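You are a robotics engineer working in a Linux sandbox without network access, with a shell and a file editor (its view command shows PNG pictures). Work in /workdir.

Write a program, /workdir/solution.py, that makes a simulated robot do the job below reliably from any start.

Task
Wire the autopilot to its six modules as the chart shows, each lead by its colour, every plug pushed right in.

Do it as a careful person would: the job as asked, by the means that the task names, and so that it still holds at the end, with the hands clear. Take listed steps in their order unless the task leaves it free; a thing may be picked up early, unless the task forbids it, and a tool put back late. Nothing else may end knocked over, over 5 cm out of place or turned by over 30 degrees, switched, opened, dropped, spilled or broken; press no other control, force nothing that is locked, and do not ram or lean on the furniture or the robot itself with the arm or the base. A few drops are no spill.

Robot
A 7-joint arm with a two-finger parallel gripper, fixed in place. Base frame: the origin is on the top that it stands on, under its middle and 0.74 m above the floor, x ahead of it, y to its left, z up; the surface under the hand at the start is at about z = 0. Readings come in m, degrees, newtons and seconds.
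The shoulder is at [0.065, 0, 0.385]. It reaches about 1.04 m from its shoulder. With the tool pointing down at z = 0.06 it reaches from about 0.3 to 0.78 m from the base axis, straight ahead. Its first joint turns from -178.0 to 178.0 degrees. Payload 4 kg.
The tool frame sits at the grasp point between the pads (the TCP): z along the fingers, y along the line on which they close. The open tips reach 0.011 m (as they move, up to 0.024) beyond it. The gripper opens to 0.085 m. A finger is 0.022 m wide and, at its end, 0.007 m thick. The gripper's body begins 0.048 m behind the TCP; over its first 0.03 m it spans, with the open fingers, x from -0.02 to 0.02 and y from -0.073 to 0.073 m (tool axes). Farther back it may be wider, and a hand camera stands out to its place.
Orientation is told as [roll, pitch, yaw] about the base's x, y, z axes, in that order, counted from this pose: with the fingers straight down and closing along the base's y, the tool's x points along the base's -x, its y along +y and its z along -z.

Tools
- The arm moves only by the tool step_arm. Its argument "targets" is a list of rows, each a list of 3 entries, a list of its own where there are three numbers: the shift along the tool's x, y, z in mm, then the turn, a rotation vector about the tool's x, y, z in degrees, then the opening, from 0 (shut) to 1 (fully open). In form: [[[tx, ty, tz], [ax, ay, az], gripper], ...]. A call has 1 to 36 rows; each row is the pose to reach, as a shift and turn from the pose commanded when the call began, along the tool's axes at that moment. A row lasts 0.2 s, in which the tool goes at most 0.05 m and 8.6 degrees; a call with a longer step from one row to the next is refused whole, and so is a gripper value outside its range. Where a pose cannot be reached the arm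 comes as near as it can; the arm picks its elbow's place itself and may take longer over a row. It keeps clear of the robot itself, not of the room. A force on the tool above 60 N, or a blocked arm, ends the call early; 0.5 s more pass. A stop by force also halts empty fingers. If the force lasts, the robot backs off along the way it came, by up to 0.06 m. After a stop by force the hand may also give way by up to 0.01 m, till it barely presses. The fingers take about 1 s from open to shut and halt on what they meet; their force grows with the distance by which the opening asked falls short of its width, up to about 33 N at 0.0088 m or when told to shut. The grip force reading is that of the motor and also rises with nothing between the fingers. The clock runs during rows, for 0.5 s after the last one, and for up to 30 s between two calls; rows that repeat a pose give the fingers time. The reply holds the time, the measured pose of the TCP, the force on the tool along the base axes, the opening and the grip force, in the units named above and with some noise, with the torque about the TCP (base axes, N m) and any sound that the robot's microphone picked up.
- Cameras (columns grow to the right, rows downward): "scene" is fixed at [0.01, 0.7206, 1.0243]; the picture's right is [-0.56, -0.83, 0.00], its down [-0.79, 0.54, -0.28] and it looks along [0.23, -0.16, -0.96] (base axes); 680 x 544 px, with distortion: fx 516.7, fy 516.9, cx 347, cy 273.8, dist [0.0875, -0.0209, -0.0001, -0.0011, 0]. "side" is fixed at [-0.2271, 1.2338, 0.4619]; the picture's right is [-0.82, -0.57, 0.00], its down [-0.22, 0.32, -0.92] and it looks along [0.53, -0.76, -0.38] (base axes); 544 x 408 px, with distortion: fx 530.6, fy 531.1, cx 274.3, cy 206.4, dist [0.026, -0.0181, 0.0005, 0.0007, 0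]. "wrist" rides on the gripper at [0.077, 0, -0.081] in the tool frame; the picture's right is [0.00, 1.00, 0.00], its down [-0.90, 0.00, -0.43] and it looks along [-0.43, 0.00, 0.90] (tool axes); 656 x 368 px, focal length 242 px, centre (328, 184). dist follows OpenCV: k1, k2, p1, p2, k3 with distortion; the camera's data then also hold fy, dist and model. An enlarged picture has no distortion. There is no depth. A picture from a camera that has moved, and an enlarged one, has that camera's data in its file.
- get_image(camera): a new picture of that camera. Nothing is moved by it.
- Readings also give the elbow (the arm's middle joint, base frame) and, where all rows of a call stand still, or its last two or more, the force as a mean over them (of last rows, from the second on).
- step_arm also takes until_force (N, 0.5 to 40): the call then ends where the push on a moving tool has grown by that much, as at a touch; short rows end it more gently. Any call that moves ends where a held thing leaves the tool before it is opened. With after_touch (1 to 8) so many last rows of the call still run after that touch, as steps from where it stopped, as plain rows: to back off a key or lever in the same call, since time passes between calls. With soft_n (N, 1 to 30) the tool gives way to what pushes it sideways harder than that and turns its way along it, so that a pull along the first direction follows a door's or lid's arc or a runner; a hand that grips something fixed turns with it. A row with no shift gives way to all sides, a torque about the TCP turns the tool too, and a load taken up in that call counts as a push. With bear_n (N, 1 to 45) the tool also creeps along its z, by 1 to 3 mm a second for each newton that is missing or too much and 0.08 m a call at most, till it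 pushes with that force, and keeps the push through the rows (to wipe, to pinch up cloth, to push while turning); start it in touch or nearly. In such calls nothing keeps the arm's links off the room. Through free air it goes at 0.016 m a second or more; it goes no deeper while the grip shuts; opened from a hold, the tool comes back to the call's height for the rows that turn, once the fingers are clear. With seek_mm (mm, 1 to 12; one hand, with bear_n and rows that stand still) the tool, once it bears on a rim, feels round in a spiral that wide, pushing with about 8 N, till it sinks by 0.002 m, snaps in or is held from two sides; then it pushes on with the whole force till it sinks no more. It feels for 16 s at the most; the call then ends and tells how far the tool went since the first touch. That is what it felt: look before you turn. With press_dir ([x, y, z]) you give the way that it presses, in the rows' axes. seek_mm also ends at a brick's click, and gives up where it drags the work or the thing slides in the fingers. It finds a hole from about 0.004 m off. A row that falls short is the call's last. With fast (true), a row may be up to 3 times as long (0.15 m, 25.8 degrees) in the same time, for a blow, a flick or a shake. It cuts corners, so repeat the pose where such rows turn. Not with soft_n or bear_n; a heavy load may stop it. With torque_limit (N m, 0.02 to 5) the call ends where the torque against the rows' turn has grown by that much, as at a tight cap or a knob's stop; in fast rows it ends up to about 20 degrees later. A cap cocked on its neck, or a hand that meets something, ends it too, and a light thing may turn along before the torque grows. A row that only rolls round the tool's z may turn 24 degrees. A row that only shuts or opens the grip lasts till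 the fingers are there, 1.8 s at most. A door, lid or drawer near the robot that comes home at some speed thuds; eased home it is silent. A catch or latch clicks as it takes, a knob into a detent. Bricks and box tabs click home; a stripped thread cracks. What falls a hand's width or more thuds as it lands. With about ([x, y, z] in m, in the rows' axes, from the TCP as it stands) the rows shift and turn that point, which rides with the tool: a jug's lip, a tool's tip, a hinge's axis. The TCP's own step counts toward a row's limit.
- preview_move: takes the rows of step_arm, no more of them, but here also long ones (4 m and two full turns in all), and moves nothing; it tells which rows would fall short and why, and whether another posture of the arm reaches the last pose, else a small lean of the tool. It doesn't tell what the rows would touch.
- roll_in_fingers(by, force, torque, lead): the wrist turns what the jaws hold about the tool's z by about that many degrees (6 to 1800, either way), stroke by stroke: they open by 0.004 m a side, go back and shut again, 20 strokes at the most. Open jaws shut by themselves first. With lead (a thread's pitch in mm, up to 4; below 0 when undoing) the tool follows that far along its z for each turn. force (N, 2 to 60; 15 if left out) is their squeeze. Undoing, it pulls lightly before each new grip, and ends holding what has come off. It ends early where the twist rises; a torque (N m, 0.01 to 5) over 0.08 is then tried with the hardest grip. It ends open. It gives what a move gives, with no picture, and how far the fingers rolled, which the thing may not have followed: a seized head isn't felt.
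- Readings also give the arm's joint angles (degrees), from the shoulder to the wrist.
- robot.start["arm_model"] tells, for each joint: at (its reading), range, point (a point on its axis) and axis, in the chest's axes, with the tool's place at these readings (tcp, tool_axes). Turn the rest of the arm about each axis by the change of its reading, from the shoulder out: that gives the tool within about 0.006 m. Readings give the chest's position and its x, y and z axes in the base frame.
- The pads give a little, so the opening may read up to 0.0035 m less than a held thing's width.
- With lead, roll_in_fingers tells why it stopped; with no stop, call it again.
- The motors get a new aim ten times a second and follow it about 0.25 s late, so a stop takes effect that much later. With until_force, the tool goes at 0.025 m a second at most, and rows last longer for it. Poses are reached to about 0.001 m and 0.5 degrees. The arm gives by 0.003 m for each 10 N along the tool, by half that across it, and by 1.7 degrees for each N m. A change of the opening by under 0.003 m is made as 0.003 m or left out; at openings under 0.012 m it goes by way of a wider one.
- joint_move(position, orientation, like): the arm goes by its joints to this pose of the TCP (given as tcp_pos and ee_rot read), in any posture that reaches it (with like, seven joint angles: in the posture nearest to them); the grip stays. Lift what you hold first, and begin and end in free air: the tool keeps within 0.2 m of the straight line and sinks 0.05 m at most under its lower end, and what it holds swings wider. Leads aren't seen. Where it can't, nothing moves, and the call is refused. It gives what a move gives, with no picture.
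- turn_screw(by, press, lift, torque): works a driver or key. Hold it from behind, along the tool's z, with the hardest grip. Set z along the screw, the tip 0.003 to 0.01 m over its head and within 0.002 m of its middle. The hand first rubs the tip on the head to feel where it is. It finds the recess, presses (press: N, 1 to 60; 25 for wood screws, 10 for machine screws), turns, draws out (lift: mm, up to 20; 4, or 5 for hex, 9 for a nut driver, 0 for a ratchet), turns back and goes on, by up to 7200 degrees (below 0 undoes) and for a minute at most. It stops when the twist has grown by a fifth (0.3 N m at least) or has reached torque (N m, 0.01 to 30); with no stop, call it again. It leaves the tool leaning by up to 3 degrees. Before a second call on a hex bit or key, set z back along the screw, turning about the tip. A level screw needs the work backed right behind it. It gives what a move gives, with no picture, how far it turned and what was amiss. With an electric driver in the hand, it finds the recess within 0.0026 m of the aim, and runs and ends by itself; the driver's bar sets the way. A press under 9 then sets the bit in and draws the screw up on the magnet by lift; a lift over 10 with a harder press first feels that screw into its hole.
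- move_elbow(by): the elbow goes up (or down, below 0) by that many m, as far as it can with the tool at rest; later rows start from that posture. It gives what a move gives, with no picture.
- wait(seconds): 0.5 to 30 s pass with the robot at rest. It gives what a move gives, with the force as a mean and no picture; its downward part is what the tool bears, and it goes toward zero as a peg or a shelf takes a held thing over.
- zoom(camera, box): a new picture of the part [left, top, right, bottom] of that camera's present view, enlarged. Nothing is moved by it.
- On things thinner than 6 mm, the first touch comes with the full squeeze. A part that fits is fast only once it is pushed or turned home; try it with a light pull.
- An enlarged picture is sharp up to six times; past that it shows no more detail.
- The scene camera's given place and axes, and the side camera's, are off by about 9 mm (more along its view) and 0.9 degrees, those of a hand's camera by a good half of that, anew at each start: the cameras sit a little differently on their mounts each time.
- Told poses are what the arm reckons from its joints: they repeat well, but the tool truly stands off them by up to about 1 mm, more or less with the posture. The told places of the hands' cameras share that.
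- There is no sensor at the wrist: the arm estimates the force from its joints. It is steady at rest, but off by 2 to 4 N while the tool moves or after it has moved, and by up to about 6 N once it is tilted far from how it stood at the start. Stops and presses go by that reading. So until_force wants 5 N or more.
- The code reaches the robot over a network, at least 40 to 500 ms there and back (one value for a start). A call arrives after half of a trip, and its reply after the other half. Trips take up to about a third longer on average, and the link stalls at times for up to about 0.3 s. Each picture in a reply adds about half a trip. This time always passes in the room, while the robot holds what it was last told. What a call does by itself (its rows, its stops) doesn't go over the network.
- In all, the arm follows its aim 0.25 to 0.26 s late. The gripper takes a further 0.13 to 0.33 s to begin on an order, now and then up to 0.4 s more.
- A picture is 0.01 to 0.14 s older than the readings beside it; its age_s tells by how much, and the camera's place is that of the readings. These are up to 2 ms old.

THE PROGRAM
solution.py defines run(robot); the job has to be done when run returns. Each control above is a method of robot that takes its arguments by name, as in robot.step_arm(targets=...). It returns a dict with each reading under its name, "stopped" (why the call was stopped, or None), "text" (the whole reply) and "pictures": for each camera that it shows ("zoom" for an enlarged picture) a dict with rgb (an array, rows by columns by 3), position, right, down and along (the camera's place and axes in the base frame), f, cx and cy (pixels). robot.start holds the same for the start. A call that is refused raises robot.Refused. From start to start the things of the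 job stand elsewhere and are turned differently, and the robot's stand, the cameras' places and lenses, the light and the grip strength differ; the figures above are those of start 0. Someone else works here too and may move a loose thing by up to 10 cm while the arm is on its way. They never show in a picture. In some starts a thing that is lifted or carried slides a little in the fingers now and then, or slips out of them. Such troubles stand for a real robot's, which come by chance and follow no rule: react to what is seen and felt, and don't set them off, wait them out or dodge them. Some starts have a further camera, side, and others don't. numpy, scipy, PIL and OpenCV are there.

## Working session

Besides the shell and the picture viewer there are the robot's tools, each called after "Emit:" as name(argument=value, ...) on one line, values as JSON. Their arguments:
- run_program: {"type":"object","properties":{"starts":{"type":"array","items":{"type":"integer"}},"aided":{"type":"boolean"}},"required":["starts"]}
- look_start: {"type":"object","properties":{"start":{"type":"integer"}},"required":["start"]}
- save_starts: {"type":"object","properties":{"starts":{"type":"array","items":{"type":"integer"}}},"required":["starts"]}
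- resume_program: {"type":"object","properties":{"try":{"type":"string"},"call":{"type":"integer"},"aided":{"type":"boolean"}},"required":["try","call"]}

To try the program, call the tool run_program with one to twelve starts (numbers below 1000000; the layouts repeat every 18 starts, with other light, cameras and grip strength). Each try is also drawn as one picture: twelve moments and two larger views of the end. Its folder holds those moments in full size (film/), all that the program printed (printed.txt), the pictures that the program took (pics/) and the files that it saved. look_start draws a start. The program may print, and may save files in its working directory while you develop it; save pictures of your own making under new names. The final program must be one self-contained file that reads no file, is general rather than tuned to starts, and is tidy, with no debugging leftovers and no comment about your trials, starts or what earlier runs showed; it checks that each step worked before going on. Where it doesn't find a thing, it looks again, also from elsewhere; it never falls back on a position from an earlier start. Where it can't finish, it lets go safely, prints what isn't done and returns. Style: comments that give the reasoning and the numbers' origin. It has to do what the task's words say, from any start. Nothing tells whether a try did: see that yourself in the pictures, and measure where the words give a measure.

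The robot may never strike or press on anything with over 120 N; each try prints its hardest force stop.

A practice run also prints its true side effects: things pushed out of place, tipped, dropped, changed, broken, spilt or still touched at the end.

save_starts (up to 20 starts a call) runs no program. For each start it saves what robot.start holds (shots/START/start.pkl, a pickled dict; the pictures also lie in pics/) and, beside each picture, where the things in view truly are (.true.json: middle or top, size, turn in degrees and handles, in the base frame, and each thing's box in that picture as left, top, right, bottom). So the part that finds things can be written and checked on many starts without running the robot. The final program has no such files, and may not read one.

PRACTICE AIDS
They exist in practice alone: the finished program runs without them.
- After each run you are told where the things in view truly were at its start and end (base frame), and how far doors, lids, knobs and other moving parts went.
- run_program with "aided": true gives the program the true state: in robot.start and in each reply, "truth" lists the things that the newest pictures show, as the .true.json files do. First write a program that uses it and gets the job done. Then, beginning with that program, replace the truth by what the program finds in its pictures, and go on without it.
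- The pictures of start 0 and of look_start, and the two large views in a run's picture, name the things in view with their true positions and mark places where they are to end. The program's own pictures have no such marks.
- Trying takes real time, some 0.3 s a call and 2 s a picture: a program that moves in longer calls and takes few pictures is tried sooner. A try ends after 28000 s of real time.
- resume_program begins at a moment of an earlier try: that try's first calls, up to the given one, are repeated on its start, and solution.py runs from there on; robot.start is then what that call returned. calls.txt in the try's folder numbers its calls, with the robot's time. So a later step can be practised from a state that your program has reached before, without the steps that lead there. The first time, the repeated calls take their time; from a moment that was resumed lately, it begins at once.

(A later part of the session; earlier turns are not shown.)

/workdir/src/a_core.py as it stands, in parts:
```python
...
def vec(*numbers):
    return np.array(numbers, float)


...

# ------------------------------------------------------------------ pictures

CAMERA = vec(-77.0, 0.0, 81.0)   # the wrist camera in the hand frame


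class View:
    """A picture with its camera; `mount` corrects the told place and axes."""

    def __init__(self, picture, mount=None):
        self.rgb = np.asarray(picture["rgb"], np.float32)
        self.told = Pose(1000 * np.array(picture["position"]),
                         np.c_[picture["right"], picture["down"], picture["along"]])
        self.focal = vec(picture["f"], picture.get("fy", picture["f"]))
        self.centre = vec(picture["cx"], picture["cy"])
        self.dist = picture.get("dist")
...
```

```bash
cd /workdir && cat src/b_rig.py src/d_chart.py
```

```text
# ------------------------------------------------------------------ colours

# Hue (middle, half width) and the saturation from which a colour counts; the
# wooden top has hue 38 and saturation 0.5, so yellow has to be stricter.
HUES = {"red": (0, 16, 0.45), "yellow": (50, 10, 0.6), "green": (125, 32, 0.3),
        "teal": (177, 18, 0.3), "blue": (220, 22, 0.4), "purple": (280, 26, 0.3)}


def hsv(rgb):
    return cv2.split(cv2.cvtColor(np.ascontiguousarray(rgb / 255, np.float32), cv2.COLOR_RGB2HSV))


def colour_map(rgb, name):
    """How much each pixel looks like a named colour, from 0 to 1."""
    hue, saturation, value = hsv(rgb)
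    if name == "dark":
        return ramp(value, 0.42, 0.28) * ramp(value, 0.0, 0.02)
    if name == "white":
        return ramp(saturation, 0.36, 0.26) * ramp(value, 0.15, 0.3)
    if name == "grey":
        return ramp(saturation, 0.2, 0.1) * ramp(value, 0.3, 0.45)
    middle, half, least = HUES[name]
    return (ramp(np.abs(wrap(hue - middle)), half + 5, half - 3)
            * ramp(saturation, least - 0.08, least + 0.08) * ramp(value, 0.04, 0.1))


# ------------------------------------------------------------------ the rig

# The rig's own dimensions, triangulated from wrist pictures. Its frame: x towards
# the autopilot, y to the left, z = 0 at the height of the sockets.
PLATE_Z, MAT_Z, TABLE_Z = -13.5, -21.8, -27.8
PORTS = ["TELEM", "RC IN", "CAM", "I2C", "GPS port", "MOTOR"]
MODULES = {"GPS": (45, 1), "MODEM": (-10, 1), "RANGE": (-65, 1),
           "RECEIVER": (45, -1), "ESC": (-10, -1), "CAMERA": (-65, -1)}
# A socket's pose: the middle of its mouth, x pointing in.
SOCKETS = {name: Pose([86.8, 72.6 - 29.04 * k, 0], attitude(0)) for k, name in enumerate(PORTS)}
SOCKETS.update({name: Pose([x, 117.6 * side, 0], attitude(90 * side))
                for name, (x, side) in MODULES.items()})
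# What the rig looks like from above, in groups: how many mm they may stray, and coloured points.
RIG_LOOKS = [(0, [("red", 45, -139, 12), ("green", -10, -139, 12),
                  ("blue", -10, 139, 12), ("teal", -65, 139, 12)]),
             (0, [("dark", 110, y, 12) for y in (-75, -50, -25, 0, 25, 50, 75)] + [("dark", -65, -139, 12)]
              + [("grey", x, y, 12) for x in (-70, 55) for y in (-80, 0, 80)]
              + [("grey", 105, y, 12) for y in (-130, 130)])]
SEARCH = 13.0          # the ports are 29 mm apart, so a search this wide can't take one for the next
SOCKET_HEIGHT = 30.0   # over the robot's top; only a first guess, it is measured later


def search_rig(views, looks, middle, half, headings, cell):
    """The rig's pose that best explains some pictures, and a score up to 1.

    A point counts if any picture shows its colour. The groups' scores are multiplied,
    so that all of them have to be there.
    """
    steps, rim = np.arange(-half - 350, half + 350, cell), int(350 / cell)
    inner, box, maps = len(steps) - 2 * rim, int(30 / cell) | 1, {}
    for stray, group in looks:
        for name, z in {(name, z) for name, _, _, z in group}:
            level = grid(Pose([*middle[:2], SOCKET_HEIGHT + z], np.eye(3)), steps, steps)
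            seen = np.max([cv2.blur(colour_map(view.sample(level), name), (box, box)) for view in views], 0)
            maps[name, z] = cv2.dilate(seen, np.ones((int(2 * stray / cell) | 1,) * 2))
    tried = []
    for heading in headings:
        axes, score = attitude(heading), 1.0
        for _, group in looks:
            corners = np.rint(np.array([look[1:] for look in group]) @ axes.T / cell).astype(int) + rim
            score = score * np.mean([maps[name, z][j:j + inner, i:i + inner]
                                     for (name, _, _, z), (i, j, _) in zip(group, corners)], 0)
        j, i = np.unravel_index(score.argmax(), score.shape)
        place = [middle[0] + steps[i + rim], middle[1] + steps[j + rim], SOCKET_HEIGHT]
        tried.append((Pose(place, axes), max(float(score[j, i]), 0.0) ** (1 / len(looks))))
    return max(tried, key=lambda t: t[1])


def match_face(view, socket, radius, least):
    """The pixel at which a socket's face, seen square on, correlates by `least` or more, or None."""
    cell = 0.2
    # A pale bezel round a grey chamfer of 11.7 x 6.2 mm and a black hole of 10.3 x 4.8 mm.
    xs, ys = np.arange(-35, 36) * cell, np.arange(-27, 28) * cell

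    def box(width, height):
        return np.outer(ramp(height / 2 - np.abs(ys), -cell / 2, cell / 2),
                        ramp(width / 2 - np.abs(xs), -cell / 2, cell / 2))

    pattern = (1 - 0.45 * box(11.7, 6.2) - 0.55 * box(10.3, 4.8)).astype(np.float32)
    face = Pose(socket.place, socket.axes[:, [1, 2, 0]])
    sight = socket.local(view.camera.place)
    if -sight[0] < 0.25 * np.linalg.norm(sight):
        return None
    # Seen steeply, a small shift on the table is a large one up or down the face.
    n, m = int(radius / cell), int(radius / cell * max(1.0, -sight[2] / sight[0]))
    seen = view.sample(grid(face, np.arange(-35 - n, 36 + n) * cell,
                            np.arange(-27 - m, 28 + m) * cell)).mean(2)
    match = cv2.matchTemplate(seen, cv2.GaussianBlur(pattern, (0, 0), 1.0), cv2.TM_CCOEFF_NORMED)
    j, i = np.unravel_index(match.argmax(), match.shape)
    if match[j, i] < least or not (0 < i < 2 * n and 0 < j < 2 * m):
        return None

    def summit(a, b, c):
        return 0.5 * (a - c) / min(a - 2 * b + c, -1e-9)

    found = face.at([(i - n + summit(*match[j, i - 1:i + 2])) * cell,
                     (j - m + summit(*match[j - 1:j + 2, i])) * cell, 0])
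    return view.project(found) if view.shows(found, 8) else None


def find_socket(view, socket, radius):
    """The pixel of an empty socket's middle, or None. It may be `radius` mm off on the table.

    A face that is off its place looks squashed, so it is matched again where it first showed.
    """
    pixel = match_face(view, socket, radius, 0.7) if view.shows(socket.place) else None
    if pixel is None:
        return None
    return match_face(view, Pose(view.on_level(pixel, socket.place[2]), socket.axes), 2.0, 0.92)


def sightings(view, rig, radius):
    """The pixels of the empty sockets; the modules, twice as far apart, are sought twice as wide."""
    found = {name: find_socket(view, rig * socket, radius * (1 if name in PORTS else 2))
             for name, socket in SOCKETS.items()}
    return {name: pixel for name, pixel in found.items() if pixel is not None}


def first_sightings(view, rig, asides):
    """The same while the rig's pose is rough: it is turned, and shifted sideways, for the best match.

    Seen steeply, a face is sheared past recognition by a heading that is 3 degrees off.
    """
    ports = Pose([SOCKETS[PORTS[0]].place[0], 0, 0], np.eye(3))
    poses = [rig * ports * Pose([0, aside, 0], attitude(by)) * ports.inverse()
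             for aside in asides for by in sorted(range(-8, 9, 2), key=abs)]
    return max((sightings(view, pose, SEARCH) for pose in poses), key=len)


def misfit(view, points, pixels):
    """How far, in mm, points lie off the rays of their pixels."""
    return ((view.project(points) - pixels) / view.focal * view.camera.local(points)[:, 2:]).ravel()


SEAM = vec(-11.0, 0.0, -12.0)   # where the shut fingers meet, on the camera's side


def find_seam(view, hand):
    """The pixel of SEAM, or None: the black pads make a stripe 1.5 mm wide between grey fingers."""
    face = hand * Pose(SEAM, np.eye(3)[:, [1, 2, 0]])
    across = view.sample(grid(face, np.arange(-52, 53) * 0.1, np.arange(-3, 4))).mean((0, 2))
    pattern = (np.abs(np.arange(-22, 23)) > 7).astype(np.float32)
    match = cv2.matchTemplate(across[None], pattern[None], cv2.TM_CCOEFF_NORMED)[0]
    return view.project(face.at([0.1 * (match.argmax() - 30), 0, 0])) if match.max() > 0.8 else None


def adjust(shots, rig, error, height=None, seam=None):
    """Fit the rig's pose and the camera's mount to sockets seen from several poses.

    Each picture may be shifted a little, as the arm truly stands off its told pose.
    `height` is the sockets' as felt; `seam` is a picture, the seam's place and its pixel.
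    """
    def residuals(x):
        pose = Pose(x[6:9], attitude(x[9]))
        # Each term is divided by its expected error; the mount's is from the robot's data.
        out = [x[:3] / [4.0, 4.0, 8.0], x[3:6] / 0.6, (x[6:10] - guess) / [30, 30, 10, 5], x[10:] / 0.3]
        if height is not None:
            out.append([(x[8] - height) / 0.2])
        if seam is not None:
            out.append(misfit(seam[0].mount(x[:6]), seam[1][None], seam[2])[:1] / 0.07)
        for k, (view, seen) in enumerate(shots):
            points = pose.at([SOCKETS[name].place for name in seen]) + x[10 + 3 * k:13 + 3 * k]
            out.append(misfit(view.mount(x[:6]), points, np.array(list(seen.values()))) / 0.15)
        return np.concatenate(out)

    guess = vec(*rig.place, rig.heading)
    fit = least_squares(residuals, np.r_[error, guess, np.zeros(3 * len(shots))], loss="soft_l1")
    return Pose(fit.x[6:9], attitude(fit.x[9])), fit.x[:6]


def readjust(rig, misfits):
    """Fit only the rig's place on the table; `misfits` tells, in mm, how ill a pose of it suits."""
    def moved(x):
        return Pose(rig.place + vec(x[0], x[1], 0.0), attitude(rig.heading + x[2]))

    def residuals(x):
        return np.concatenate([x / [10, 10, 1], np.concatenate(misfits(moved(x))) / 0.3])

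    return moved(least_squares(residuals, np.zeros(3), loss="soft_l1").x)


# ------------------------------------------------------------------ the chart

# The sheet leans back behind the autopilot. Its frame: x up along it, y to the left.
CHART_FOOT = vec(174.0, 0.0, TABLE_Z)
CHART_LEAN, CHART_HALF_WIDTH, CHART_TOP = 27.0, 212.0, 245.0
# The drawing shows the rig from above, each module as a box of its own colour, and a
# 13 mm square in a lead's colour at each socket. Places are measured on the sheet.
CHART_BOXES = {"blue": (113, 155), "teal": (54, 157), "red": (170, -156), "green": (112, -157)}
CHART_SQUARES = {name: (206, 79 - 32.1 * k) for k, name in enumerate(PORTS)}
CHART_SQUARES.update({"GPS": (177, 119), "MODEM": (119, 120), "RANGE": (60, 122),
                      "RECEIVER": (162, -122), "ESC": (104, -123), "CAMERA": (45, -124)})
LEADS = ["red", "yellow", "green", "blue", "purple", "white"]


def chart_sheet(foot):
    return foot * Pose([0, 0, 0], turn([0, CHART_LEAN - 90, 0]))


# The drawing alone could pass for the rig; the rig with the chart behind it can't be mistaken.
SCENE_LOOKS = RIG_LOOKS + [(22, [(name, *CHART_FOOT + chart_sheet(Pose([6, 0, 0], np.eye(3))).at([x, y, 0]))
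                                 for name, (x, y) in CHART_BOXES.items()])]


def find_chart(view, rig):
    """Where the chart's foot stands, by the best match of its coloured boxes."""
    maps = {name: cv2.GaussianBlur(colour_map(view.rgb, name), (0, 0), 1.0) for name in CHART_BOXES}
    foot = rig.shifted(*CHART_FOOT)
    for step, count, degrees in ((10.0, 11, 4.0), (2.0, 5, 1.0)):
        shifts = grid(foot, *[step * np.arange(-count, count + 1)] * 2).reshape(-1, 1, 3)
        tried = []
        for heading in foot.heading + degrees * np.arange(-4, 5):
            sheet = chart_sheet(Pose([0, 0, 0], attitude(heading)))
            score = 0.0
            for name, (x, y) in CHART_BOXES.items():
                box = grid(sheet.shifted(x, y), np.linspace(-17, 17, 5), np.linspace(-25, 25, 6))
                score = score + view.sample(shifts + box.reshape(-1, 3), maps[name]).mean(1)
            tried.append((score.max(), Pose(shifts[score.argmax(), 0], attitude(heading))))
        foot = max(tried, key=lambda t: t[0])[1]
    return foot


def read_chart(view, foot):
    """The colour that belongs in each socket, or None if the chart can't be made out."""
    window, wiring = np.arange(-3, 4), {}
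    for name, (x, y) in CHART_SQUARES.items():
        square = view.sample(grid(chart_sheet(foot).shifted(x, y), window, window))
        votes = {colour: colour_map(square, colour).mean() for colour in LEADS}
        wiring[name] = max(votes, key=votes.get)
    # A misplaced sample would fall on the pale paper, and white would come up twice.
    once_each = all(sorted(wiring[name] for name in ends) == sorted(LEADS) for ends in (PORTS, MODULES))
    return wiring if once_each else None
```

```bash
cd /workdir && cat src/c_plug.py
```

```text
# ------------------------------------------------------------------ plugs

# A plug's frame: the middle of its body, x out of the nose, z through the flat side.
# Its sizes are triangulated from wrist pictures.
BODY = vec(10.0, 7.0, 5.0)      # half sizes; the edges are rounded by 0.8 mm
NOSE = vec(3.5, 4.5, 2.0)
NOSE_TIP = BODY[0] + 2 * NOSE[0]
BOOT = ((-10.0, 3.2), (-16.0, 2.0))   # x and radius at both ends of the cable's cone
WHOLE = LEFT, RIGHT, ENDS, METAL, CONE = range(5)   # the parts of its outline
SHELL = LEFT, RIGHT, ENDS


def underside(plug):
    """The height of a plug's lowest point."""
    return plug.place[2] - abs(plug.axes[2]) @ (BODY - 0.8) - 0.8


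def plug_edges():
    """Points on a plug's edges: place, direction, the two faces there, rounding, part."""
    rows, unit = [], np.eye(3)
    for middle, half, rounding in ((0.0, BODY, 0.8), (BODY[0] + NOSE[0], NOSE, 0.2)):
        for along, (i, j) in enumerate(((1, 2), (0, 2), (0, 1))):
            for a, b in itertools.product((unit[i], -unit[i]), (unit[j], -unit[j])):
                if middle and a[0] < 0:
                    continue
                part = METAL if middle else ENDS if along else LEFT if a[1] > 0 else RIGHT
                for s in np.linspace(-1, 1, max(2, int(half[along] * 0.8))) * (half[along] - 1.2):
                    place = middle * unit[0] + (a + b) * (half - rounding) + s * unit[along]
                    rows.append([*place, *unit[along], *a, *b, rounding, part])
    for x, radius in np.linspace(*BOOT, 9)[1::2]:
        rows += [[x, 0, 0, side, 0, 0, 0, 0, 0, 0, 0, 0, radius, CONE] for side in (1, -1)]
    rows = np.array(rows)
    return rows[:, 0:3], rows[:, 3:6], rows[:, 6:9], rows[:, 9:12], rows[:, 12], rows[:, 13]


PLUG_EDGES = plug_edges()


def silhouette(eye_point):
    """The plug's outline as seen from a point of its frame: places, directions, parts."""
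    place, along, face_a, face_b, rounding, part = PLUG_EDGES
    sight = eye_point - place
    normal = np.cross(along, sight)
    normal /= np.linalg.norm(normal, axis=1, keepdims=True)
    normal[(normal * (face_a + face_b)).sum(1) < 0] *= -1
    rim = ((normal * face_a).sum(1) > -0.02) & ((normal * face_b).sum(1) > -0.02)
    place = place + rounding[:, None] * normal
    # The body hides what lies behind it, and gives no contrast to the cone before it.
    ends = (np.array([-BODY, BODY])[:, None] - place) / (sight + 1e-9)
    enter, leave = ends.min(0).max(1), ends.max(0).min(1)
    covered = (enter < leave) & np.where(part == METAL, leave > 0, part == CONE)
    keep = rim & ~covered
    return place[keep], along[keep], part[keep]


def edge_field(rgb, blur, pixels_per_mm):
    """Edges as vectors of doubled angle, of length near 1 however strong the edge is.

    Logarithms make an edge in the hand's shadow count like one in the light.
    """
    sigma = max(0.7, blur * pixels_per_mm)
    image = cv2.GaussianBlur(np.log(rgb + 15), (0, 0), sigma)
    gx, gy = (cv2.Sobel(image, cv2.CV_32F, *order, ksize=1) * sigma for order in ((1, 0), (0, 1)))
    xx, yy, xy = (gx * gx).sum(2), (gy * gy).sum(2), (gx * gy).sum(2)
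    nearby = cv2.dilate(xx + yy, np.ones((int(4 * sigma) | 1,) * 2))
    # The 0.1 is about a step of 7 % in brightness: fainter edges count for less.
    return np.dstack([xx - yy, 2 * xy]) / (nearby + 0.1 ** 2)[..., None]


def edge_support(view, field, places, axes, outline):
    """For many poses at once, the edge strength at each point of the plug's outline."""
    points = places[:, None] + outline[0] @ axes.transpose(0, 2, 1)
    uv = view.project(points)
    d = view.project(points + outline[1] @ axes.transpose(0, 2, 1)) - uv
    edges = cv2.remap(field, np.clip(uv, -1e4, 1e4).astype(np.float32), None, cv2.INTER_LINEAR)
    dx, dy = d[..., 0], d[..., 1]
    across = edges[..., 0] * (dy * dy - dx * dx) - edges[..., 1] * 2 * dx * dy
    return across / (dx * dx + dy * dy + 1e-9)


def fit_plug(views, guess, spread, blurs):
    """The plug pose near a guess whose outline lies best on the pictures' edges.

    `spread` tells how far off the guess may be, in mm along and degrees about its own
    axes. Random poses are drawn and narrowed round the best, on ever sharper edges.
    """
    random = np.random.default_rng(0)
    spread = np.array(spread, float)
    views = [view.around(guess.place, 40.0) for view in views]
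    mean, cover, pose = np.zeros(6), np.eye(6), guess
    for blur in blurs:
        fields = [edge_field(view.rgb, blur, view.pixels_per_mm(guess.place)) for view in views]
        cover = cover + np.diag(np.minimum(vec(1, 1, 1, 4, 4, 4) * blur / spread, 1) ** 2) / 4
        for _ in range(6):
            draws = random.multivariate_normal(mean, cover, 500)
            places = guess.at(draws[:, :3] * spread[:3])
            axes = guess.axes @ turn(draws[:, 3:] * spread[3:])
            support = np.mean([edge_support(view, field, places, axes,
                                            silhouette(pose.local(view.camera.place))).mean(1)
                               for view, field in zip(views, fields)], 0)
            # A slight pull to the guess decides whatever the pictures leave open.
            best = draws[np.argsort(0.01 * (draws ** 2).sum(1) - support)[:50]]
            mean, cover = best.mean(0), 0.8 * np.cov(best.T) + 0.2 * cover
            pose = guess * Pose(mean[:3] * spread[:3], turn(mean[3:] * spread[3:]))
    return pose


def likeness(view, plug, colour, blur, parts=WHOLE):
    """From 0 to 1, how surely the picture shows a plug of that colour in that pose.

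    Its body has to have the colour, and every part of its outline has to lie on an edge.
    """
    view = view.around(plug.place, 40.0)
    field = edge_field(view.rgb, blur, view.pixels_per_mm(plug.place))
    outline = silhouette(plug.local(view.camera.place))
    support = edge_support(view, field, plug.place[None], plug.axes[None], outline)[0]
    means = [support[outline[2] == part].mean() for part in parts if part in outline[2]]
    body = view.sample(grid(plug, np.arange(-7, 8), np.arange(-4, 5)))
    return float(colour_map(body, colour).mean() * np.exp(np.log(np.clip(means, 0.02, 1)).mean()))


def spot_plugs(view, colour, points, free):
    """Plugs of a colour that lie flat or on a side: (likeness, pose), best first.

    `points` is a square grid at the height of their tops; `free` tells where one can be.
    """
    cell = points[0, 1, 0] - points[0, 0, 0]
    top = view.sample(points)
    field = edge_field(top, 1.3, 1 / cell)
    # Seen from above, a body is a rectangle of edges round a patch of its colour.
    places, directions, parts = silhouette(vec(0, 0, 1e4))
    headings, shapes = np.arange(0, 180, 12), []
    for heading in headings:
        pattern, axes = np.zeros((2, 25, 25), np.float32), attitude(heading)
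        for place, (dx, dy, _) in zip(places[parts <= ENDS] @ axes.T, directions[parts <= ENDS] @ axes.T):
            i, j = np.rint(place[:2] / cell).astype(int) + 12
            pattern[:, j, i] += vec(dy * dy - dx * dx, -2 * dx * dy) / np.sum(parts <= ENDS)
        shapes.append(sum(cv2.filter2D(field[..., k], -1, pattern[k]) for k in (0, 1)))
    patch = cv2.erode(cv2.blur(colour_map(top, colour), (3, 3)), np.ones((5, 5)))
    score = np.max(shapes, 0) * patch * view.shows(points, 10) * free
    found = []
    for _ in range(8):
        j, i = np.unravel_index(score.argmax(), score.shape)
        if score[j, i] < 0.15:
            break
        heading = headings[np.argmax([shape[j, i] for shape in shapes])]
        fits = []
        for roll, depth in ((0, BODY[2]), (90, 2 * BODY[2] - BODY[1])):
            for about in (0, 180):
                guess = Pose(points[j, i] - depth * UP, attitude(heading + about) @ turn([roll, 0, 0]))
                fit = fit_plug([view], guess, [2, 2, 1.5, 6, 6, 6], (1.0, 0.5))
                fits.append((likeness(view, fit, colour, 0.5), fit))
            if max(f[0] for f in fits) > 0.4:
                break
        found.append(max(fits, key=lambda f: f[0]))
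        cv2.circle(score, (int(i), int(j)), int(14 / cell), 0.0, -1)
    return sorted(found, key=lambda f: -f[0])


def triangulate_plug(views, guess, colour, plugged):
    """A plug's pose from close pictures, or None unless two of them show it.

    One outline fits several poses, so the pictures are first fitted together, from several
    starts. Then each is fitted by itself, so that a slight error in a camera's pose can't
    smear the outline, and the lines of sight give the place.
    """
    # A socket hides a plug's nose, and holds it level to within 4 degrees. A loose one
    # may be rolled, or be stood on its nose by a cable that arches up.
    parts, shifts, tilts, spread = (
        (SHELL, (0, -3, 3), [(0, 0)], [2.5, 2.5, 0.7, 2, 3, 3]) if plugged else
        (WHOLE, (0, -7, 7), [(0, 0), (90, 0), (0, 25), (45, 0), (-45, 0), (90, 25)], [3, 3, 4, 12, 10, 8]))
    best, fits = 0.0, []
    for shift, (roll, pitch) in itertools.product(shifts, tilts):
        start = guess * Pose([shift, 0, 0], turn([roll, 0, 0]))
        start = Pose(start.place, turn(pitch * guess.upright.axes[:, 1]) @ start.axes)
        rough = fit_plug(views, start, spread, (1.5, 0.8))
        fine = [(view, fit_plug([view], rough, [1.5, 1.5, 1.5, 5, 5, 5], (0.6, 0.3, 0.15))) for view in views]
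        scores = [likeness(view, fit, colour, 0.3, parts) for view, fit in fine]
        second = sorted(scores)[-2]
        if second > best:
            best, fits = second, [pair for pair, score in zip(fine, scores) if score >= second]
        if best > 0.5:
            break
    log("   likeness", best, shift, roll, pitch)  # DBG
    # A true fit scores 0.45 to 0.75 in each picture, less where cables cross a seated plug.
    # A loose one taken back to front or with the wrong side up scores up to 0.4.
    if best < (0.3 if plugged else 0.42):
        return None
    weights = []
    for view, fit in fits:
        ray = fit.place - view.camera.place
        # Along its ray a picture tells only by the plug's size, some thirty times less well.
        weights.append(np.eye(3) - 0.999 * np.outer(ray, ray) / (ray @ ray))
    place = np.linalg.solve(sum(weights), sum(w @ fit.place for w, (_, fit) in zip(weights, fits)))
    axes = Rotation.from_matrix([fit.axes for _, fit in fits]).mean().as_matrix()
    # A plug is the same either way up.
    return Pose(place, axes if axes[2, 2] >= 0 else axes * [1, -1, -1])


def fit_held_plug(view, expected):
    """A held plug's pose and the mean edge strength on it.

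    The fingers fix its middle and its heading, and crowd its sides with edges of their
    own, so only the edges that run across it are used. One picture can't tell a shift
    along the plug from one along the fingers; it is taken to be the first.
    """
    # x, z and the spans in y of: back below and beside the cone, back top, front top, nose.
    edges = [(-9.8, -4.8, (3.6, 5.6)), (-9.4, 4.9, (1, 3, 5)), (9.8, 4.8, (1, 3, 5)), (NOSE_TIP, 2, (2,))]
    places = np.array([(x, side * y, z) for x, z, ys in edges for y in ys for side in (1, -1)])
    outline = places, np.tile([0.0, 1.0, 0.0], (len(places), 1))
    view = view.around(expected.place, 40.0)
    field = edge_field(view.rgb, 0.4, view.pixels_per_mm(expected.place))
    shift, roll, pitch = (m.ravel() for m in np.meshgrid(
        np.arange(-10, 10.1, 0.25), np.arange(-24, 24.1, 1.5), np.arange(-24, 24.1, 3.0)))
    middles = expected.at(np.outer(shift, [1, 0, 0]))
    axes = expected.axes @ turn(np.c_[roll, pitch, 0 * roll])
    support = np.concatenate([edge_support(view, field, middles[part], axes[part], outline).mean(1)
                              for part in np.array_split(np.arange(len(shift)), 4)])
    # Where the picture leaves it open, the plug has stayed as it was.
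    best = np.argmax(support - 0.01 * abs(shift) - 0.003 * abs(roll) - 0.008 * abs(pitch))
    return Pose(middles[best], axes[best]), float(support[best])
```

```bash
cd /workdir && python3 - <<'E'
p='src/a_core.py'
s=open(p).read()
s=s.replace('''CAMERA = vec(-77.0, 0.0, 81.0)   # the wrist camera in the hand frame


class View''','''
class View''')
s=s.replace('''# ------------------------------------------------------------------ pictures


class View''','''# ------------------------------------------------------------------ pictures

class View''')
open(p,'w').write(s)
E
sed -n 268,278p src/a_core.py; ./build.sh final; awk 'length>110{print FILENAME": "FNR}' solution.py; grep -n "CAMERA" solution.py; ./build.sh; cat dev/dbg.py; cat dev/sum.py
```

```text
        self.commanded, self.arrivals = self.pose, 0


# ------------------------------------------------------------------ pictures

class View:
    """A picture with its camera; `mount` corrects the told place and axes."""

    def __init__(self, picture, mount=None):
        self.rgb = np.asarray(picture["rgb"], np.float32)
        self.told = Pose(1000 * np.array(picture["position"]),
1474 solution.py
393:           "RECEIVER": (45, -1), "ESC": (-10, -1), "CAMERA": (-65, -1)}
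779:                      "RECEIVER": (162, -122), "ESC": (104, -123), "CAMERA": (45, -124)})
1530 solution.py


import pickle as _pk
_J=[None,0]
_LF=open('log.txt','w'); _CF=open('moves.txt','w')
def hook(job):
    _J[0]=job
    arm=job.arm; step=arm.step
    def logged(shifts,**o):
        p=arm.pose; t0=arm.reading['time_s']; ok=step(shifts,**o); r=arm.reading
        print('%6.1f %4.1fs %2d rows'%(r['time_s'],r['time_s']-t0,len(shifts)),'miss',arm.pose.place-shifts[-1].place,'at',arm.pose.place,'h %.1f t %.1f'%(arm.pose.heading,arm.pose.tilt),'F',arm.force,'w %.1f'%arm.width,'q',np.round(r['joint angles']).astype(int),r.get('heard',''),r['stopped'] or '',*[l for l in r['text'].split('\n') if not l.startswith(('time_s','tcp_pos','ee_rot','contact_f','wrist_t','grip_w','finger_f','joint a','elbow','chest','mean f','joints allow','heard'))],file=_CF,flush=True)
        return ok
    arm.step=logged
def _f(a):
    if isinstance(a,(float,np.floating)): return '%.2f'%a
    if isinstance(a,(list,tuple)): return '['+', '.join(_f(x) for x in a)+']'
    if isinstance(a,dict): return '{'+', '.join(k+':'+_f(x) for k,x in a.items())+'}'
    return str(a)
def log(*a):
    r=_J[0].arm.reading
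    print('%6.1f'%r['time_s'],*[_f(x) for x in a],file=_LF,flush=True)
def dump(name,/,**k):
    _J[1]+=1
    k['q']=_J[0].arm.reading['joint angles']; k['t']=_J[0].arm.reading['time_s']
    _pk.dump(k,open('d%03d_%s.pkl'%(_J[1],name),'wb'))
def vd(view):
    return dict(rgb=view.rgb.astype(np.uint8),told=(view.told.place,view.told.axes),cam=(view.camera.place,view.camera.axes),focal=view.focal,centre=view.centre)
def pd(p): return (p.place,p.axes)
def pr(p): return np.r_[p.place,Rotation.from_matrix(p.axes).as_rotvec(degrees=True)]
np.set_printoptions(precision=1,suppress=True,linewidth=200)
import re,glob,sys
for f in sorted(glob.glob('runs/%s/log.txt'%sys.argv[1])):
    L=open(f).read().split('\n'); print('==',f[5:-8],'seam',*[l[12:24] for l in L if ' seam ' in l],'pushes',sum(' push ' in l for l in L),'min held',min([l.split()[-1] for l in L if ' held ' in l] or [0]))
    for l in L:
        if ' depths ' in l or 'TROUBLE' in l or (' push ' in l and 'False' in l) or l.endswith('None') or 'shifts' in l and '{}' in l: print('  ',l[:130])
        m=re.search(r'held w .*?\[([^\]]*)\] -> \[([^\]]*)\]',l)
        if m:
            a,b=([float(x) for x in g.split()] for g in m.groups())
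            if abs(a[0]-b[0])>2.5 or abs(a[3]-b[3])>5 or abs(a[4]-b[4])>5: print('  ',l[:130])
```

```bash
cd /workdir && python3 - <<'E'
p='src/a_core.py'
s=open(p).read()
s=s.replace('''# ------------------------------------------------------------------ pictures

class View''','''# ------------------------------------------------------------------ pictures


class View''')
open(p,'w').write(s)
E
./build.sh
```

```text
1531 solution.py
```

Emit:
run_program(starts=[214,221,222,223,224,225,226,227,228])

```text
start 214: the program ran to its end; ended at 676 s after 355 calls; force stops 0; side effects: none; picture: runs/054_start214/film.png
truly, at the start (base frame, m): red signal lead middle [0.3, 0.82, 0.011]; red plug middle [0.42, 0.82, 0.014], turned 90.0 degrees; red plug middle [0.18, 0.82, 0.014], turned 90.0 degrees; yellow signal lead middle [0.3, 0.285, 0.011]; yellow plug middle [0.42, 0.285, 0.014], turned 90.0 degrees; yellow plug middle [0.18, 0.285, 0.014], turned 90.0 degrees; blue signal lead middle [0.3, 0.714, 0.011]; blue plug middle [0.42, 0.715, 0.014], turned 90.0 degrees; blue plug middle [0.18, 0.715, 0.014], turned 90.0 degrees; green signal lead middle [0.3, 0.179, 0.011]; green plug middle [0.42, 0.18, 0.014], turned 90.0 degrees; green plug middle [0.18, 0.18, 0.014], turned 90.0 degrees; white signal lead middle [0.3, 0.232, 0.011]; white plug middle [0.42, 0.233, 0.014], turned 90.0 degrees; white plug middle [0.18, 0.233, 0.014], turned 90.0 degrees; purple signal lead middle [0.3, 0.767, 0.011]
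truly, at the end (base frame, m): red signal lead middle [0.299, 0.553, 0.029]; red plug middle [0.291, 0.611, 0.031], turned 178.0 degrees; red plug middle [0.382, 0.573, 0.031], turned -90.0 degrees; yellow signal lead middle [0.32, 0.484, 0.025]; yellow plug middle [0.382, 0.543, 0.031], turned 91.0 degrees; yellow plug middle [0.347, 0.389, 0.031], turned -178.0 degrees; blue signal lead middle [0.279, 0.481, 0.023]; blue plug middle [0.237, 0.389, 0.031], turned 0.0 degrees; blue plug middle [0.382, 0.514, 0.031], turned -88.0 degrees; green signal lead middle [0.282, 0.516, 0.024]; green plug middle [0.382, 0.486, 0.031], turned 89.0 degrees; green plug middle [0.236, 0.611, 0.031], turned 0.0 degrees; white signal lead middle [0.344, 0.517, 0.028]; white plug middle [0.382, 0.457, 0.031], turned 88.0 degrees; white plug middle [0.347, 0.611, 0.03], turned 0.0 degrees; purple signal lead middle [0.302, 0.452, 0.027]
TELEM: the plug lies awkwardly, so it is laid afresh first
All twelve plugs are home.

start 221: the program ran to its end; ended at 627 s after 323 calls; force stops 0; side effects: none; picture: runs/054_start221/film.png
truly, at the start (base frame, m): red signal lead middle [0.3, 0.77, 0.011]; red plug middle [0.42, 0.77, 0.014], turned 90.0 degrees; red plug middle [0.18, 0.77, 0.014], turned 90.0 degrees; yellow signal lead middle [0.3, 0.235, 0.011]; yellow plug middle [0.42, 0.235, 0.014], turned 90.0 degrees; yellow plug middle [0.18, 0.235, 0.014], turned 90.0 degrees; blue signal lead middle [0.3, 0.664, 0.011]; blue plug middle [0.42, 0.665, 0.014], turned 90.0 degrees; blue plug middle [0.18, 0.665, 0.014], turned 90.0 degrees; green signal lead middle [0.3, 0.129, 0.011]; green plug middle [0.42, 0.13, 0.014], turned 90.0 degrees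; green plug middle [0.18, 0.13, 0.014], turned 90.0 degrees; white signal lead middle [0.3, 0.182, 0.011]; white plug middle [0.42, 0.183, 0.014], turned 90.0 degrees; white plug middle [0.18, 0.183, 0.014], turned 90.0 degrees; purple signal lead middle [0.3, 0.717, 0.011]
truly, at the end (base frame, m): red signal lead middle [0.301, 0.5, 0.028]; red plug middle [0.291, 0.561, 0.031], turned 179.0 degrees; red plug middle [0.381, 0.522, 0.031], turned -89.0 degrees; yellow signal lead middle [0.32, 0.434, 0.025]; yellow plug middle [0.381, 0.493, 0.031], turned 91.0 degrees; yellow plug middle [0.346, 0.339, 0.031], turned -180.0 degrees; blue signal lead middle [0.278, 0.431, 0.023]; blue plug middle [0.236, 0.339, 0.031], turned 0.0 degrees; blue plug middle [0.381, 0.464, 0.031], turned -89.0 degrees; green signal lead middle [0.281, 0.465, 0.025]; green plug middle [0.381, 0.435, 0.031], turned 90.0 degrees; green plug middle [0.236, 0.561, 0.031], turned 0.0 degrees; white signal lead middle [0.324, 0.461, 0.026]; white plug middle [0.381, 0.407, 0.031], turned 90.0 degrees; white plug middle [0.346, 0.561, 0.031], turned 0.0 degrees; purple signal lead middle [0.301, 0.401, 0.026]
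All twelve plugs are home.

start 222: the program ran to its end; ended at 655 s after 326 calls; force stops 0; side effects: none; picture: runs/054_start222/film.png
truly, at the start (base frame, m): red signal lead middle [0.749, 0.338, 0.011]; red plug middle [0.831, 0.251, 0.014], turned 43.0 degrees; red plug middle [0.667, 0.425, 0.014], turned 43.0 degrees; yellow signal lead middle [0.358, -0.027, 0.011]; yellow plug middle [0.44, -0.115, 0.014], turned 43.0 degrees; yellow plug middle [0.277, 0.06, 0.014], turned 43.0 degrees; blue signal lead middle [0.672, 0.266, 0.011]; blue plug middle [0.754, 0.179, 0.014], turned 43.0 degrees; blue plug middle [0.591, 0.354, 0.014], turned 43.0 degrees; green signal lead middle [0.281, -0.099, 0.011]; green plug middle [0.363, -0.186, 0.014], turned 43.0 degrees; green plug middle [0.2, -0.012, 0.014], turned 43.0 degrees; white signal lead middle [0.32, -0.063, 0.011]; white plug middle [0.402, -0.15, 0.014], turned 43.0 degrees; white plug middle [0.239, 0.024, 0.014], turned 43.0 degrees; purple signal lead middle [0.71, 0.302, 0.011]
truly, at the end (base frame, m): red signal lead middle [0.553, 0.153, 0.027]; red plug middle [0.591, 0.202, 0.031], turned 133.0 degrees; red plug middle [0.624, 0.109, 0.031], turned -137.0 degrees; yellow signal lead middle [0.518, 0.094, 0.025]; yellow plug middle [0.602, 0.089, 0.031], turned 45.0 degrees; yellow plug middle [0.466, 0.009, 0.031], turned 134.0 degrees; blue signal lead middle [0.486, 0.122, 0.023]; blue plug middle [0.581, 0.07, 0.031], turned 44.0 degrees; blue plug middle [0.39, 0.09, 0.031], turned 134.0 degrees; green signal lead middle [0.514, 0.143, 0.025]; green plug middle [0.56, 0.05, 0.031], turned 44.0 degrees; green plug middle [0.553, 0.242, 0.031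], turned -47.0 degrees; white signal lead middle [0.54, 0.109, 0.026]; white plug middle [0.54, 0.03, 0.031], turned 41.0 degrees; white plug middle [0.628, 0.162, 0.031], turned -48.0 degrees; purple signal lead middle [0.481, 0.086, 0.027]
All twelve plugs are home.

start 223: the program ran to its end; ended at 634 s after 323 calls; force stops 0; side effects: none; picture: runs/054_start223/film.png
truly, at the start (base frame, m): red signal lead middle [0.291, 0.774, 0.011]; red plug middle [0.41, 0.774, 0.014], turned 90.0 degrees; red plug middle [0.171, 0.775, 0.014], turned 90.0 degrees; yellow signal lead middle [0.288, 0.239, 0.011]; yellow plug middle [0.408, 0.239, 0.014], turned 90.0 degrees; yellow plug middle [0.169, 0.24, 0.014], turned 90.0 degrees; blue signal lead middle [0.29, 0.669, 0.011]; blue plug middle [0.41, 0.669, 0.014], turned 90.0 degrees; blue plug middle [0.171, 0.67, 0.014], turned 90.0 degrees; green signal lead middle [0.288, 0.134, 0.011]; green plug middle [0.407, 0.134, 0.014], turned 90.0 degrees; green plug middle [0.168, 0.135, 0.014], turned 90.0 degrees; white signal lead middle [0.288, 0.187, 0.011]; white plug middle [0.408, 0.187, 0.014], turned 90.0 degrees; white plug middle [0.169, 0.188, 0.014], turned 90.0 degrees; purple signal lead middle [0.29, 0.721, 0.011]
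truly, at the end (base frame, m): red signal lead middle [0.292, 0.503, 0.029]; red plug middle [0.281, 0.566, 0.031], turned 179.0 degrees; red plug middle [0.371, 0.526, 0.031], turned -90.0 degrees; yellow signal lead middle [0.31, 0.439, 0.024]; yellow plug middle [0.371, 0.497, 0.031], turned 91.0 degrees; yellow plug middle [0.335, 0.343, 0.031], turned 180.0 degrees; blue signal lead middle [0.268, 0.436, 0.023]; blue plug middle [0.225, 0.343, 0.031], turned 1.0 degrees; blue plug middle [0.371, 0.469, 0.031], turned -90.0 degrees; green signal lead middle [0.27, 0.47, 0.025]; green plug middle [0.371, 0.44, 0.031], turned 89.0 degrees; green plug middle [0.226, 0.566, 0.031], turned 0.0 degrees; white signal lead middle [0.313, 0.465, 0.026]; white plug middle [0.371, 0.411, 0.031], turned 90.0 degrees; white plug middle [0.336, 0.566, 0.031], turned 0.0 degrees; purple signal lead middle [0.29, 0.407, 0.027]
All twelve plugs are home.

start 224: the program ran to its end; ended at 753 s after 380 calls; force stops 0; side effects: none; picture: runs/054_start224/film.png
truly, at the start (base frame, m): red signal lead middle [0.305, 0.041, 0.011]; red plug middle [0.389, 0.126, 0.014], turned 135.0 degrees; red plug middle [0.22, -0.043, 0.014], turned 135.0 degrees; yellow signal lead middle [0.683, -0.337, 0.011]; yellow plug middle [0.767, -0.253, 0.014], turned 135.0 degrees; yellow plug middle [0.598, -0.422, 0.014], turned 135.0 degrees; blue signal lead middle [0.379, -0.033, 0.011]; blue plug middle [0.464, 0.052, 0.014], turned 135.0 degrees; blue plug middle [0.294, -0.117, 0.014], turned 135.0 degrees; green signal lead middle [0.757, -0.412, 0.011]; green plug middle [0.842, -0.327, 0.014], turned 135.0 degrees; green plug middle [0.672, -0.496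, 0.014], turned 135.0 degrees; white signal lead middle [0.72, -0.374, 0.011]; white plug middle [0.804, -0.29, 0.014], turned 135.0 degrees; white plug middle [0.635, -0.458, 0.014], turned 135.0 degrees; purple signal lead middle [0.342, 0.004, 0.011]
truly, at the end (base frame, m): red signal lead middle [0.498, -0.148, 0.025]; red plug middle [0.538, -0.075, 0.031], turned 136.0 degrees; red plug middle [0.447, -0.112, 0.031], turned 45.0 degrees; yellow signal lead middle [0.557, -0.182, 0.025]; yellow plug middle [0.643, -0.231, 0.031], turned 45.0 degrees; yellow plug middle [0.559, -0.097, 0.031], turned -42.0 degrees; blue signal lead middle [0.53, -0.214, 0.023]; blue plug middle [0.579, -0.117, 0.031], turned 138.0 degrees; blue plug middle [0.565, -0.308, 0.031], turned -135.0 degrees; green signal lead middle [0.508, -0.187, 0.025]; green plug middle [0.408, -0.15, 0.031], turned -135.0 degrees; green plug middle [0.599, -0.137, 0.031], turned -45.0 degrees; white signal lead middle [0.543, -0.161, 0.025]; white plug middle [0.486, -0.073, 0.031], turned -136.0 degrees; white plug middle [0.62, -0.157, 0.031], turned -46.0 degrees; purple signal lead middle [0.566, -0.219, 0.028]
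All twelve plugs are home.

start 225: the program ran to its end; ended at 666 s after 332 calls; force stops 0; side effects: none; picture: runs/054_start225/film.png
truly, at the start (base frame, m): red signal lead middle [0.279, 0.705, 0.011]; red plug middle [0.398, 0.708, 0.014], turned 91.0 degrees; red plug middle [0.159, 0.702, 0.014], turned 91.0 degrees; yellow signal lead middle [0.292, 0.17, 0.011]; yellow plug middle [0.411, 0.173, 0.014], turned 91.0 degrees; yellow plug middle [0.172, 0.168, 0.014], turned 91.0 degrees; blue signal lead middle [0.281, 0.6, 0.011]; blue plug middle [0.401, 0.603, 0.014], turned 91.0 degrees; blue plug middle [0.162, 0.597, 0.014], turned 91.0 degrees; green signal lead middle [0.294, 0.065, 0.011]; green plug middle [0.414, 0.068, 0.014], turned 91.0 degrees; green plug middle [0.175, 0.063, 0.014], turned 91.0 degrees; white signal lead middle [0.293, 0.118, 0.011]; white plug middle [0.413, 0.121, 0.014], turned 91.0 degrees; white plug middle [0.174, 0.116, 0.014], turned 91.0 degrees; purple signal lead middle [0.28, 0.652, 0.011]
truly, at the end (base frame, m): red signal lead middle [0.286, 0.435, 0.028]; red plug middle [0.275, 0.495, 0.031], turned 180.0 degrees; red plug middle [0.367, 0.459, 0.031], turned -88.0 degrees; yellow signal lead middle [0.309, 0.37, 0.024]; yellow plug middle [0.368, 0.43, 0.031], turned 92.0 degrees; yellow plug middle [0.337, 0.275, 0.031], turned -178.0 degrees; blue signal lead middle [0.266, 0.365, 0.023]; blue plug middle [0.368, 0.401, 0.031], turned 92.0 degrees; blue plug middle [0.227, 0.271, 0.031], turned -178.0 degrees; green signal lead middle [0.269, 0.399, 0.025]; green plug middle [0.37, 0.372, 0.031], turned 92.0 degrees; green plug middle [0.22, 0.494, 0.031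], turned 2.0 degrees; white signal lead middle [0.311, 0.396, 0.026]; white plug middle [0.37, 0.344, 0.031], turned 91.0 degrees; white plug middle [0.33, 0.497, 0.031], turned 1.0 degrees; purple signal lead middle [0.29, 0.336, 0.027]
All twelve plugs are home.

start 226: the program ran to its end; ended at 626 s after 332 calls; force stops 0; side effects: none; picture: runs/054_start226/film.png
truly, at the start (base frame, m): red signal lead middle [0.282, 0.771, 0.011]; red plug middle [0.402, 0.773, 0.014], turned 91.0 degrees; red plug middle [0.163, 0.769, 0.014], turned 91.0 degrees; yellow signal lead middle [0.292, 0.237, 0.011]; yellow plug middle [0.411, 0.239, 0.014], turned 91.0 degrees; yellow plug middle [0.172, 0.234, 0.014], turned 91.0 degrees; blue signal lead middle [0.284, 0.666, 0.011]; blue plug middle [0.404, 0.669, 0.014], turned 91.0 degrees; blue plug middle [0.165, 0.664, 0.014], turned 91.0 degrees; green signal lead middle [0.294, 0.131, 0.011]; green plug middle [0.413, 0.134, 0.014], turned 91.0 degrees; green plug middle [0.174, 0.129, 0.014], turned 91.0 degrees; white signal lead middle [0.293, 0.184, 0.011]; white plug middle [0.412, 0.187, 0.014], turned 91.0 degrees; white plug middle [0.173, 0.182, 0.014], turned 91.0 degrees; purple signal lead middle [0.283, 0.718, 0.011]
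truly, at the end (base frame, m): red signal lead middle [0.29, 0.502, 0.027]; red plug middle [0.278, 0.563, 0.031], turned 180.0 degrees; red plug middle [0.369, 0.525, 0.031], turned -89.0 degrees; yellow signal lead middle [0.31, 0.436, 0.025]; yellow plug middle [0.37, 0.496, 0.031], turned 92.0 degrees; yellow plug middle [0.337, 0.341, 0.031], turned -179.0 degrees; blue signal lead middle [0.268, 0.432, 0.023]; blue plug middle [0.227, 0.339, 0.031], turned 1.0 degrees; blue plug middle [0.37, 0.467, 0.031], turned -88.0 degrees; green signal lead middle [0.27, 0.466, 0.025]; green plug middle [0.371, 0.438, 0.031], turned 92.0 degrees; green plug middle [0.223, 0.562, 0.031], turned 1.0 degrees; white signal lead middle [0.313, 0.463, 0.026]; white plug middle [0.371, 0.41, 0.031], turned 90.0 degrees; white plug middle [0.333, 0.564, 0.031], turned 1.0 degrees; purple signal lead middle [0.291, 0.404, 0.027]
All twelve plugs are home.

start 227: the program ran to its end; ended at 705 s after 322 calls; force stops 0; side effects: none; picture: runs/054_start227/film.png
truly, at the start (base frame, m): red signal lead middle [0.281, 0.679, 0.011]; red plug middle [0.4, 0.683, 0.014], turned 92.0 degrees; red plug middle [0.161, 0.676, 0.014], turned 92.0 degrees; yellow signal lead middle [0.297, 0.144, 0.011]; yellow plug middle [0.416, 0.148, 0.014], turned 92.0 degrees; yellow plug middle [0.177, 0.141, 0.014], turned 92.0 degrees; blue signal lead middle [0.284, 0.574, 0.011]; blue plug middle [0.403, 0.578, 0.014], turned 92.0 degrees; blue plug middle [0.164, 0.571, 0.014], turned 92.0 degrees; green signal lead middle [0.3, 0.039, 0.011]; green plug middle [0.419, 0.043, 0.014], turned 92.0 degrees; green plug middle [0.18, 0.036, 0.014], turned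 92.0 degrees; white signal lead middle [0.298, 0.092, 0.011]; white plug middle [0.418, 0.096, 0.014], turned 92.0 degrees; white plug middle [0.179, 0.089, 0.014], turned 92.0 degrees; purple signal lead middle [0.282, 0.626, 0.011]
truly, at the end (base frame, m): red signal lead middle [0.289, 0.41, 0.027]; red plug middle [0.278, 0.47, 0.031], turned 179.0 degrees; red plug middle [0.37, 0.435, 0.031], turned -88.0 degrees; yellow signal lead middle [0.312, 0.345, 0.025]; yellow plug middle [0.371, 0.406, 0.031], turned 92.0 degrees; yellow plug middle [0.34, 0.25, 0.031], turned -178.0 degrees; blue signal lead middle [0.269, 0.34, 0.023]; blue plug middle [0.371, 0.376, 0.031], turned 92.0 degrees; blue plug middle [0.23, 0.246, 0.031], turned -177.0 degrees; green signal lead middle [0.271, 0.374, 0.025]; green plug middle [0.372, 0.347, 0.031], turned 92.0 degrees; green plug middle [0.223, 0.469, 0.031], turned 1.0 degrees; white signal lead middle [0.314, 0.371, 0.026]; white plug middle [0.373, 0.319, 0.031], turned 90.0 degrees; white plug middle [0.333, 0.472, 0.031], turned 1.0 degrees; purple signal lead middle [0.292, 0.312, 0.027]
All twelve plugs are home.

start 228: the program ran to its end; ended at 619 s after 323 calls; force stops 0; side effects: none; picture: runs/054_start228/film.png
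truly, at the start (base frame, m): red signal lead middle [0.295, 0.765, 0.011]; red plug middle [0.415, 0.767, 0.014], turned 90.0 degrees; red plug middle [0.176, 0.765, 0.014], turned 90.0 degrees; yellow signal lead middle [0.3, 0.231, 0.011]; yellow plug middle [0.419, 0.232, 0.014], turned 90.0 degrees; yellow plug middle [0.18, 0.23, 0.014], turned 90.0 degrees; blue signal lead middle [0.296, 0.66, 0.011]; blue plug middle [0.416, 0.662, 0.014], turned 90.0 degrees; blue plug middle [0.177, 0.66, 0.014], turned 90.0 degrees; green signal lead middle [0.301, 0.125, 0.011]; green plug middle [0.42, 0.127, 0.014], turned 90.0 degrees; green plug middle [0.181, 0.125, 0.014], turned 90.0 degrees; white signal lead middle [0.3, 0.178, 0.011]; white plug middle [0.42, 0.18, 0.014], turned 90.0 degrees; white plug middle [0.181, 0.178, 0.014], turned 90.0 degrees; purple signal lead middle [0.296, 0.713, 0.011]
truly, at the end (base frame, m): red signal lead middle [0.298, 0.496, 0.028]; red plug middle [0.288, 0.557, 0.031], turned -180.0 degrees; red plug middle [0.378, 0.519, 0.031], turned -88.0 degrees; yellow signal lead middle [0.319, 0.43, 0.025]; yellow plug middle [0.379, 0.49, 0.031], turned 91.0 degrees; yellow plug middle [0.345, 0.335, 0.031], turned -179.0 degrees; blue signal lead middle [0.276, 0.427, 0.023]; blue plug middle [0.235, 0.334, 0.031], turned 1.0 degrees; blue plug middle [0.379, 0.461, 0.031], turned -89.0 degrees; green signal lead middle [0.279, 0.461, 0.025]; green plug middle [0.38, 0.432, 0.031], turned 91.0 degrees; green plug middle [0.233, 0.557, 0.031], turned 0.0 degrees; white signal lead middle [0.322, 0.457, 0.026]; white plug middle [0.38, 0.403, 0.031], turned 89.0 degrees; white plug middle [0.343, 0.558, 0.031], turned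 1.0 degrees; purple signal lead middle [0.299, 0.398, 0.027]
All twelve plugs are home.
```

```bash
cd /workdir && python3 dev/sum.py '054_*'
```

```text
== 054_start214 seam [0.1 0. ] [- pushes 12 min held 0.42
    496.3 TROUBLE TELEM the plug lies awkwardly, so it is laid afresh first
    671.6 depths [0.70, 0.42, 0.36, 0.32, 0.78, 0.12, 0.14, 0.99, 0.32, 0.73, 0.73, 0.59] 12
== 054_start221 seam [-0.1  0. ]  pushes 12 min held 0.40
    621.8 depths [0.64, 0.63, 0.71, 0.50, -0.00, -0.22, 0.61, 0.86, 0.01, 0.44, 0.20, 0.18] 12
== 054_start222 seam [0. 0.] [ 4. pushes 13 min held 0.41
     42.5 chart [194.   38.  -27.8   0.    0.    1. ] None
    301.8 push RECEIVER seek -4.50 False [ 5.1 -0.1 -0.3 -1.9 -2.6  0. ] [-7.4  0.6  0.2] 13.90
    650.3 depths [0.26, 0.41, 0.00, 0.48, 0.30, -0.34, 0.34, 0.59, 1.03, 0.15, 0.01, 0.04] 12
== 054_start223 seam [0. 0.] [  0 pushes 12 min held 0.41
    628.9 depths [-0.05, 0.59, -0.14, -0.30, 1.10, -0.14, -0.37, 0.62, 0.64, 0.01, -0.05, -0.14] 12
== 054_start224 seam [-0.3  0. ]  pushes 15 min held 0.29
     82.6 push CAM seek -4.50 False [ 1.4  0.5  0.2  2.7 -3.3 -1.3] [-8.4  1.1  1.7] 13.90
     87.2    shifts CAM {}
     89.0    shifts CAM {}
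     90.3    shifts CAM {}
    130.0    shifts CAMERA {}
    131.9    shifts CAMERA {}
    133.2    shifts CAMERA {}
    212.9 push I2C seek -4.50 False [ 4.3  0.8  3.7 -2.9 -3.2 -0.3] [ -4.2  -3.8 -11.4] 13.90
    216.7 push I2C rock -2.50 False [ 5.3  0.5  4.1 -0.2 -2.6 -0.1] [-5.9 -1.9 -9.2] 13.90
    243.4    shifts RANGE {}
    245.2    shifts RANGE {}
    246.5    shifts RANGE {}
    368.8    shifts RECEIVER {}
    370.6    shifts RECEIVER {}
    371.8    shifts RECEIVER {}
    472.9    shifts GPS {}
    474.7    shifts GPS {}
    476.0    shifts GPS {}
    565.5    shifts MODEM {}
    567.4    shifts MODEM {}
    568.8    shifts MODEM {}
    649.3    shifts ESC {}
    651.1    shifts ESC {}
    652.4    shifts ESC {}
    742.4 depths [0.68, 0.23, 2.20, 0.16, -0.10, -0.09, 0.32, 1.84, 0.50, 0.80, 0.56, 0.61] 12
== 054_start225 seam [0.3 0. ] [- pushes 14 min held 0.36
    417.2 push TELEM seek -4.50 False [-0.2 -0.1  0.6 -1.1 -3.1  0.9] [-8.5 -0.4  1.4] 13.90
    541.9 push MOTOR seek -4.50 False [ 4.   0.6  1.8 -1.9 -2.6  0.2] [ -3.    2.2 -11.3] 13.90
    661.2 depths [0.66, 0.46, 1.06, 0.27, 0.34, -0.05, 0.21, 0.78, 0.02, 0.27, 1.23, 0.45] 12
== 054_start226 seam [-0.3  0. ]  pushes 16 min held 0.46
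    350.4 push GPS seek -4.50 False [ 2.8  0.3  0.9 -0.5  4.6 -0.5] [-7.4  1.1  2.2] 14.00
    418.5 push TELEM seek -4.50 False [ 4.1 -0.3  0.3  3.9 -2.6  0.3] [-3.9  1.4  6.8] 14.00
    422.0 push TELEM rock -2.50 False [ 5.7 -0.   0.2  0.3 -2.5  0.1] [-5.5  5.   7.3] 14.00
    425.5 push TELEM rock -5.50 False [ 6.4  0.   0.3  0.  -5.1 -0.1] [-6.2  4.1  7.3] 14.00
    621.3 depths [0.95, 0.93, 0.53, 0.29, -0.08, 0.31, -0.28, 1.25, 0.35, 0.58, 0.38, 0.20] 12
== 054_start227 seam [-0.7  0. ]  pushes 12 min held 0.45
     37.5 chart [186.  -36.  -27.8   0.    0.   -2. ] None
     72.4 held w 14.10 [  4.9  -0.  -19.6   0.1  -0.1   0. ] -> [  3.6  -0.  -19.6   0.1  -6.1  -0. ] 0.71
    161.4 held w 14.10 [  5.5  -0.  -20.2  -0.1   0.1   0. ] -> [  2.2   0.  -20.2  -3.1   3.1   0. ] 0.48
    699.6 depths [1.89, 0.22, 1.25, -0.15, 0.37, 0.07, 0.21, 1.48, 0.14, 0.26, 0.58, 0.14] 12
== 054_start228 seam [0. 0.] [ 2. pushes 12 min held 0.42
    613.3 depths [0.71, 0.83, 0.77, -0.32, 0.71, -0.24, 0.43, 0.80, 0.70, 0.66, 0.63, 0.50] 12
```

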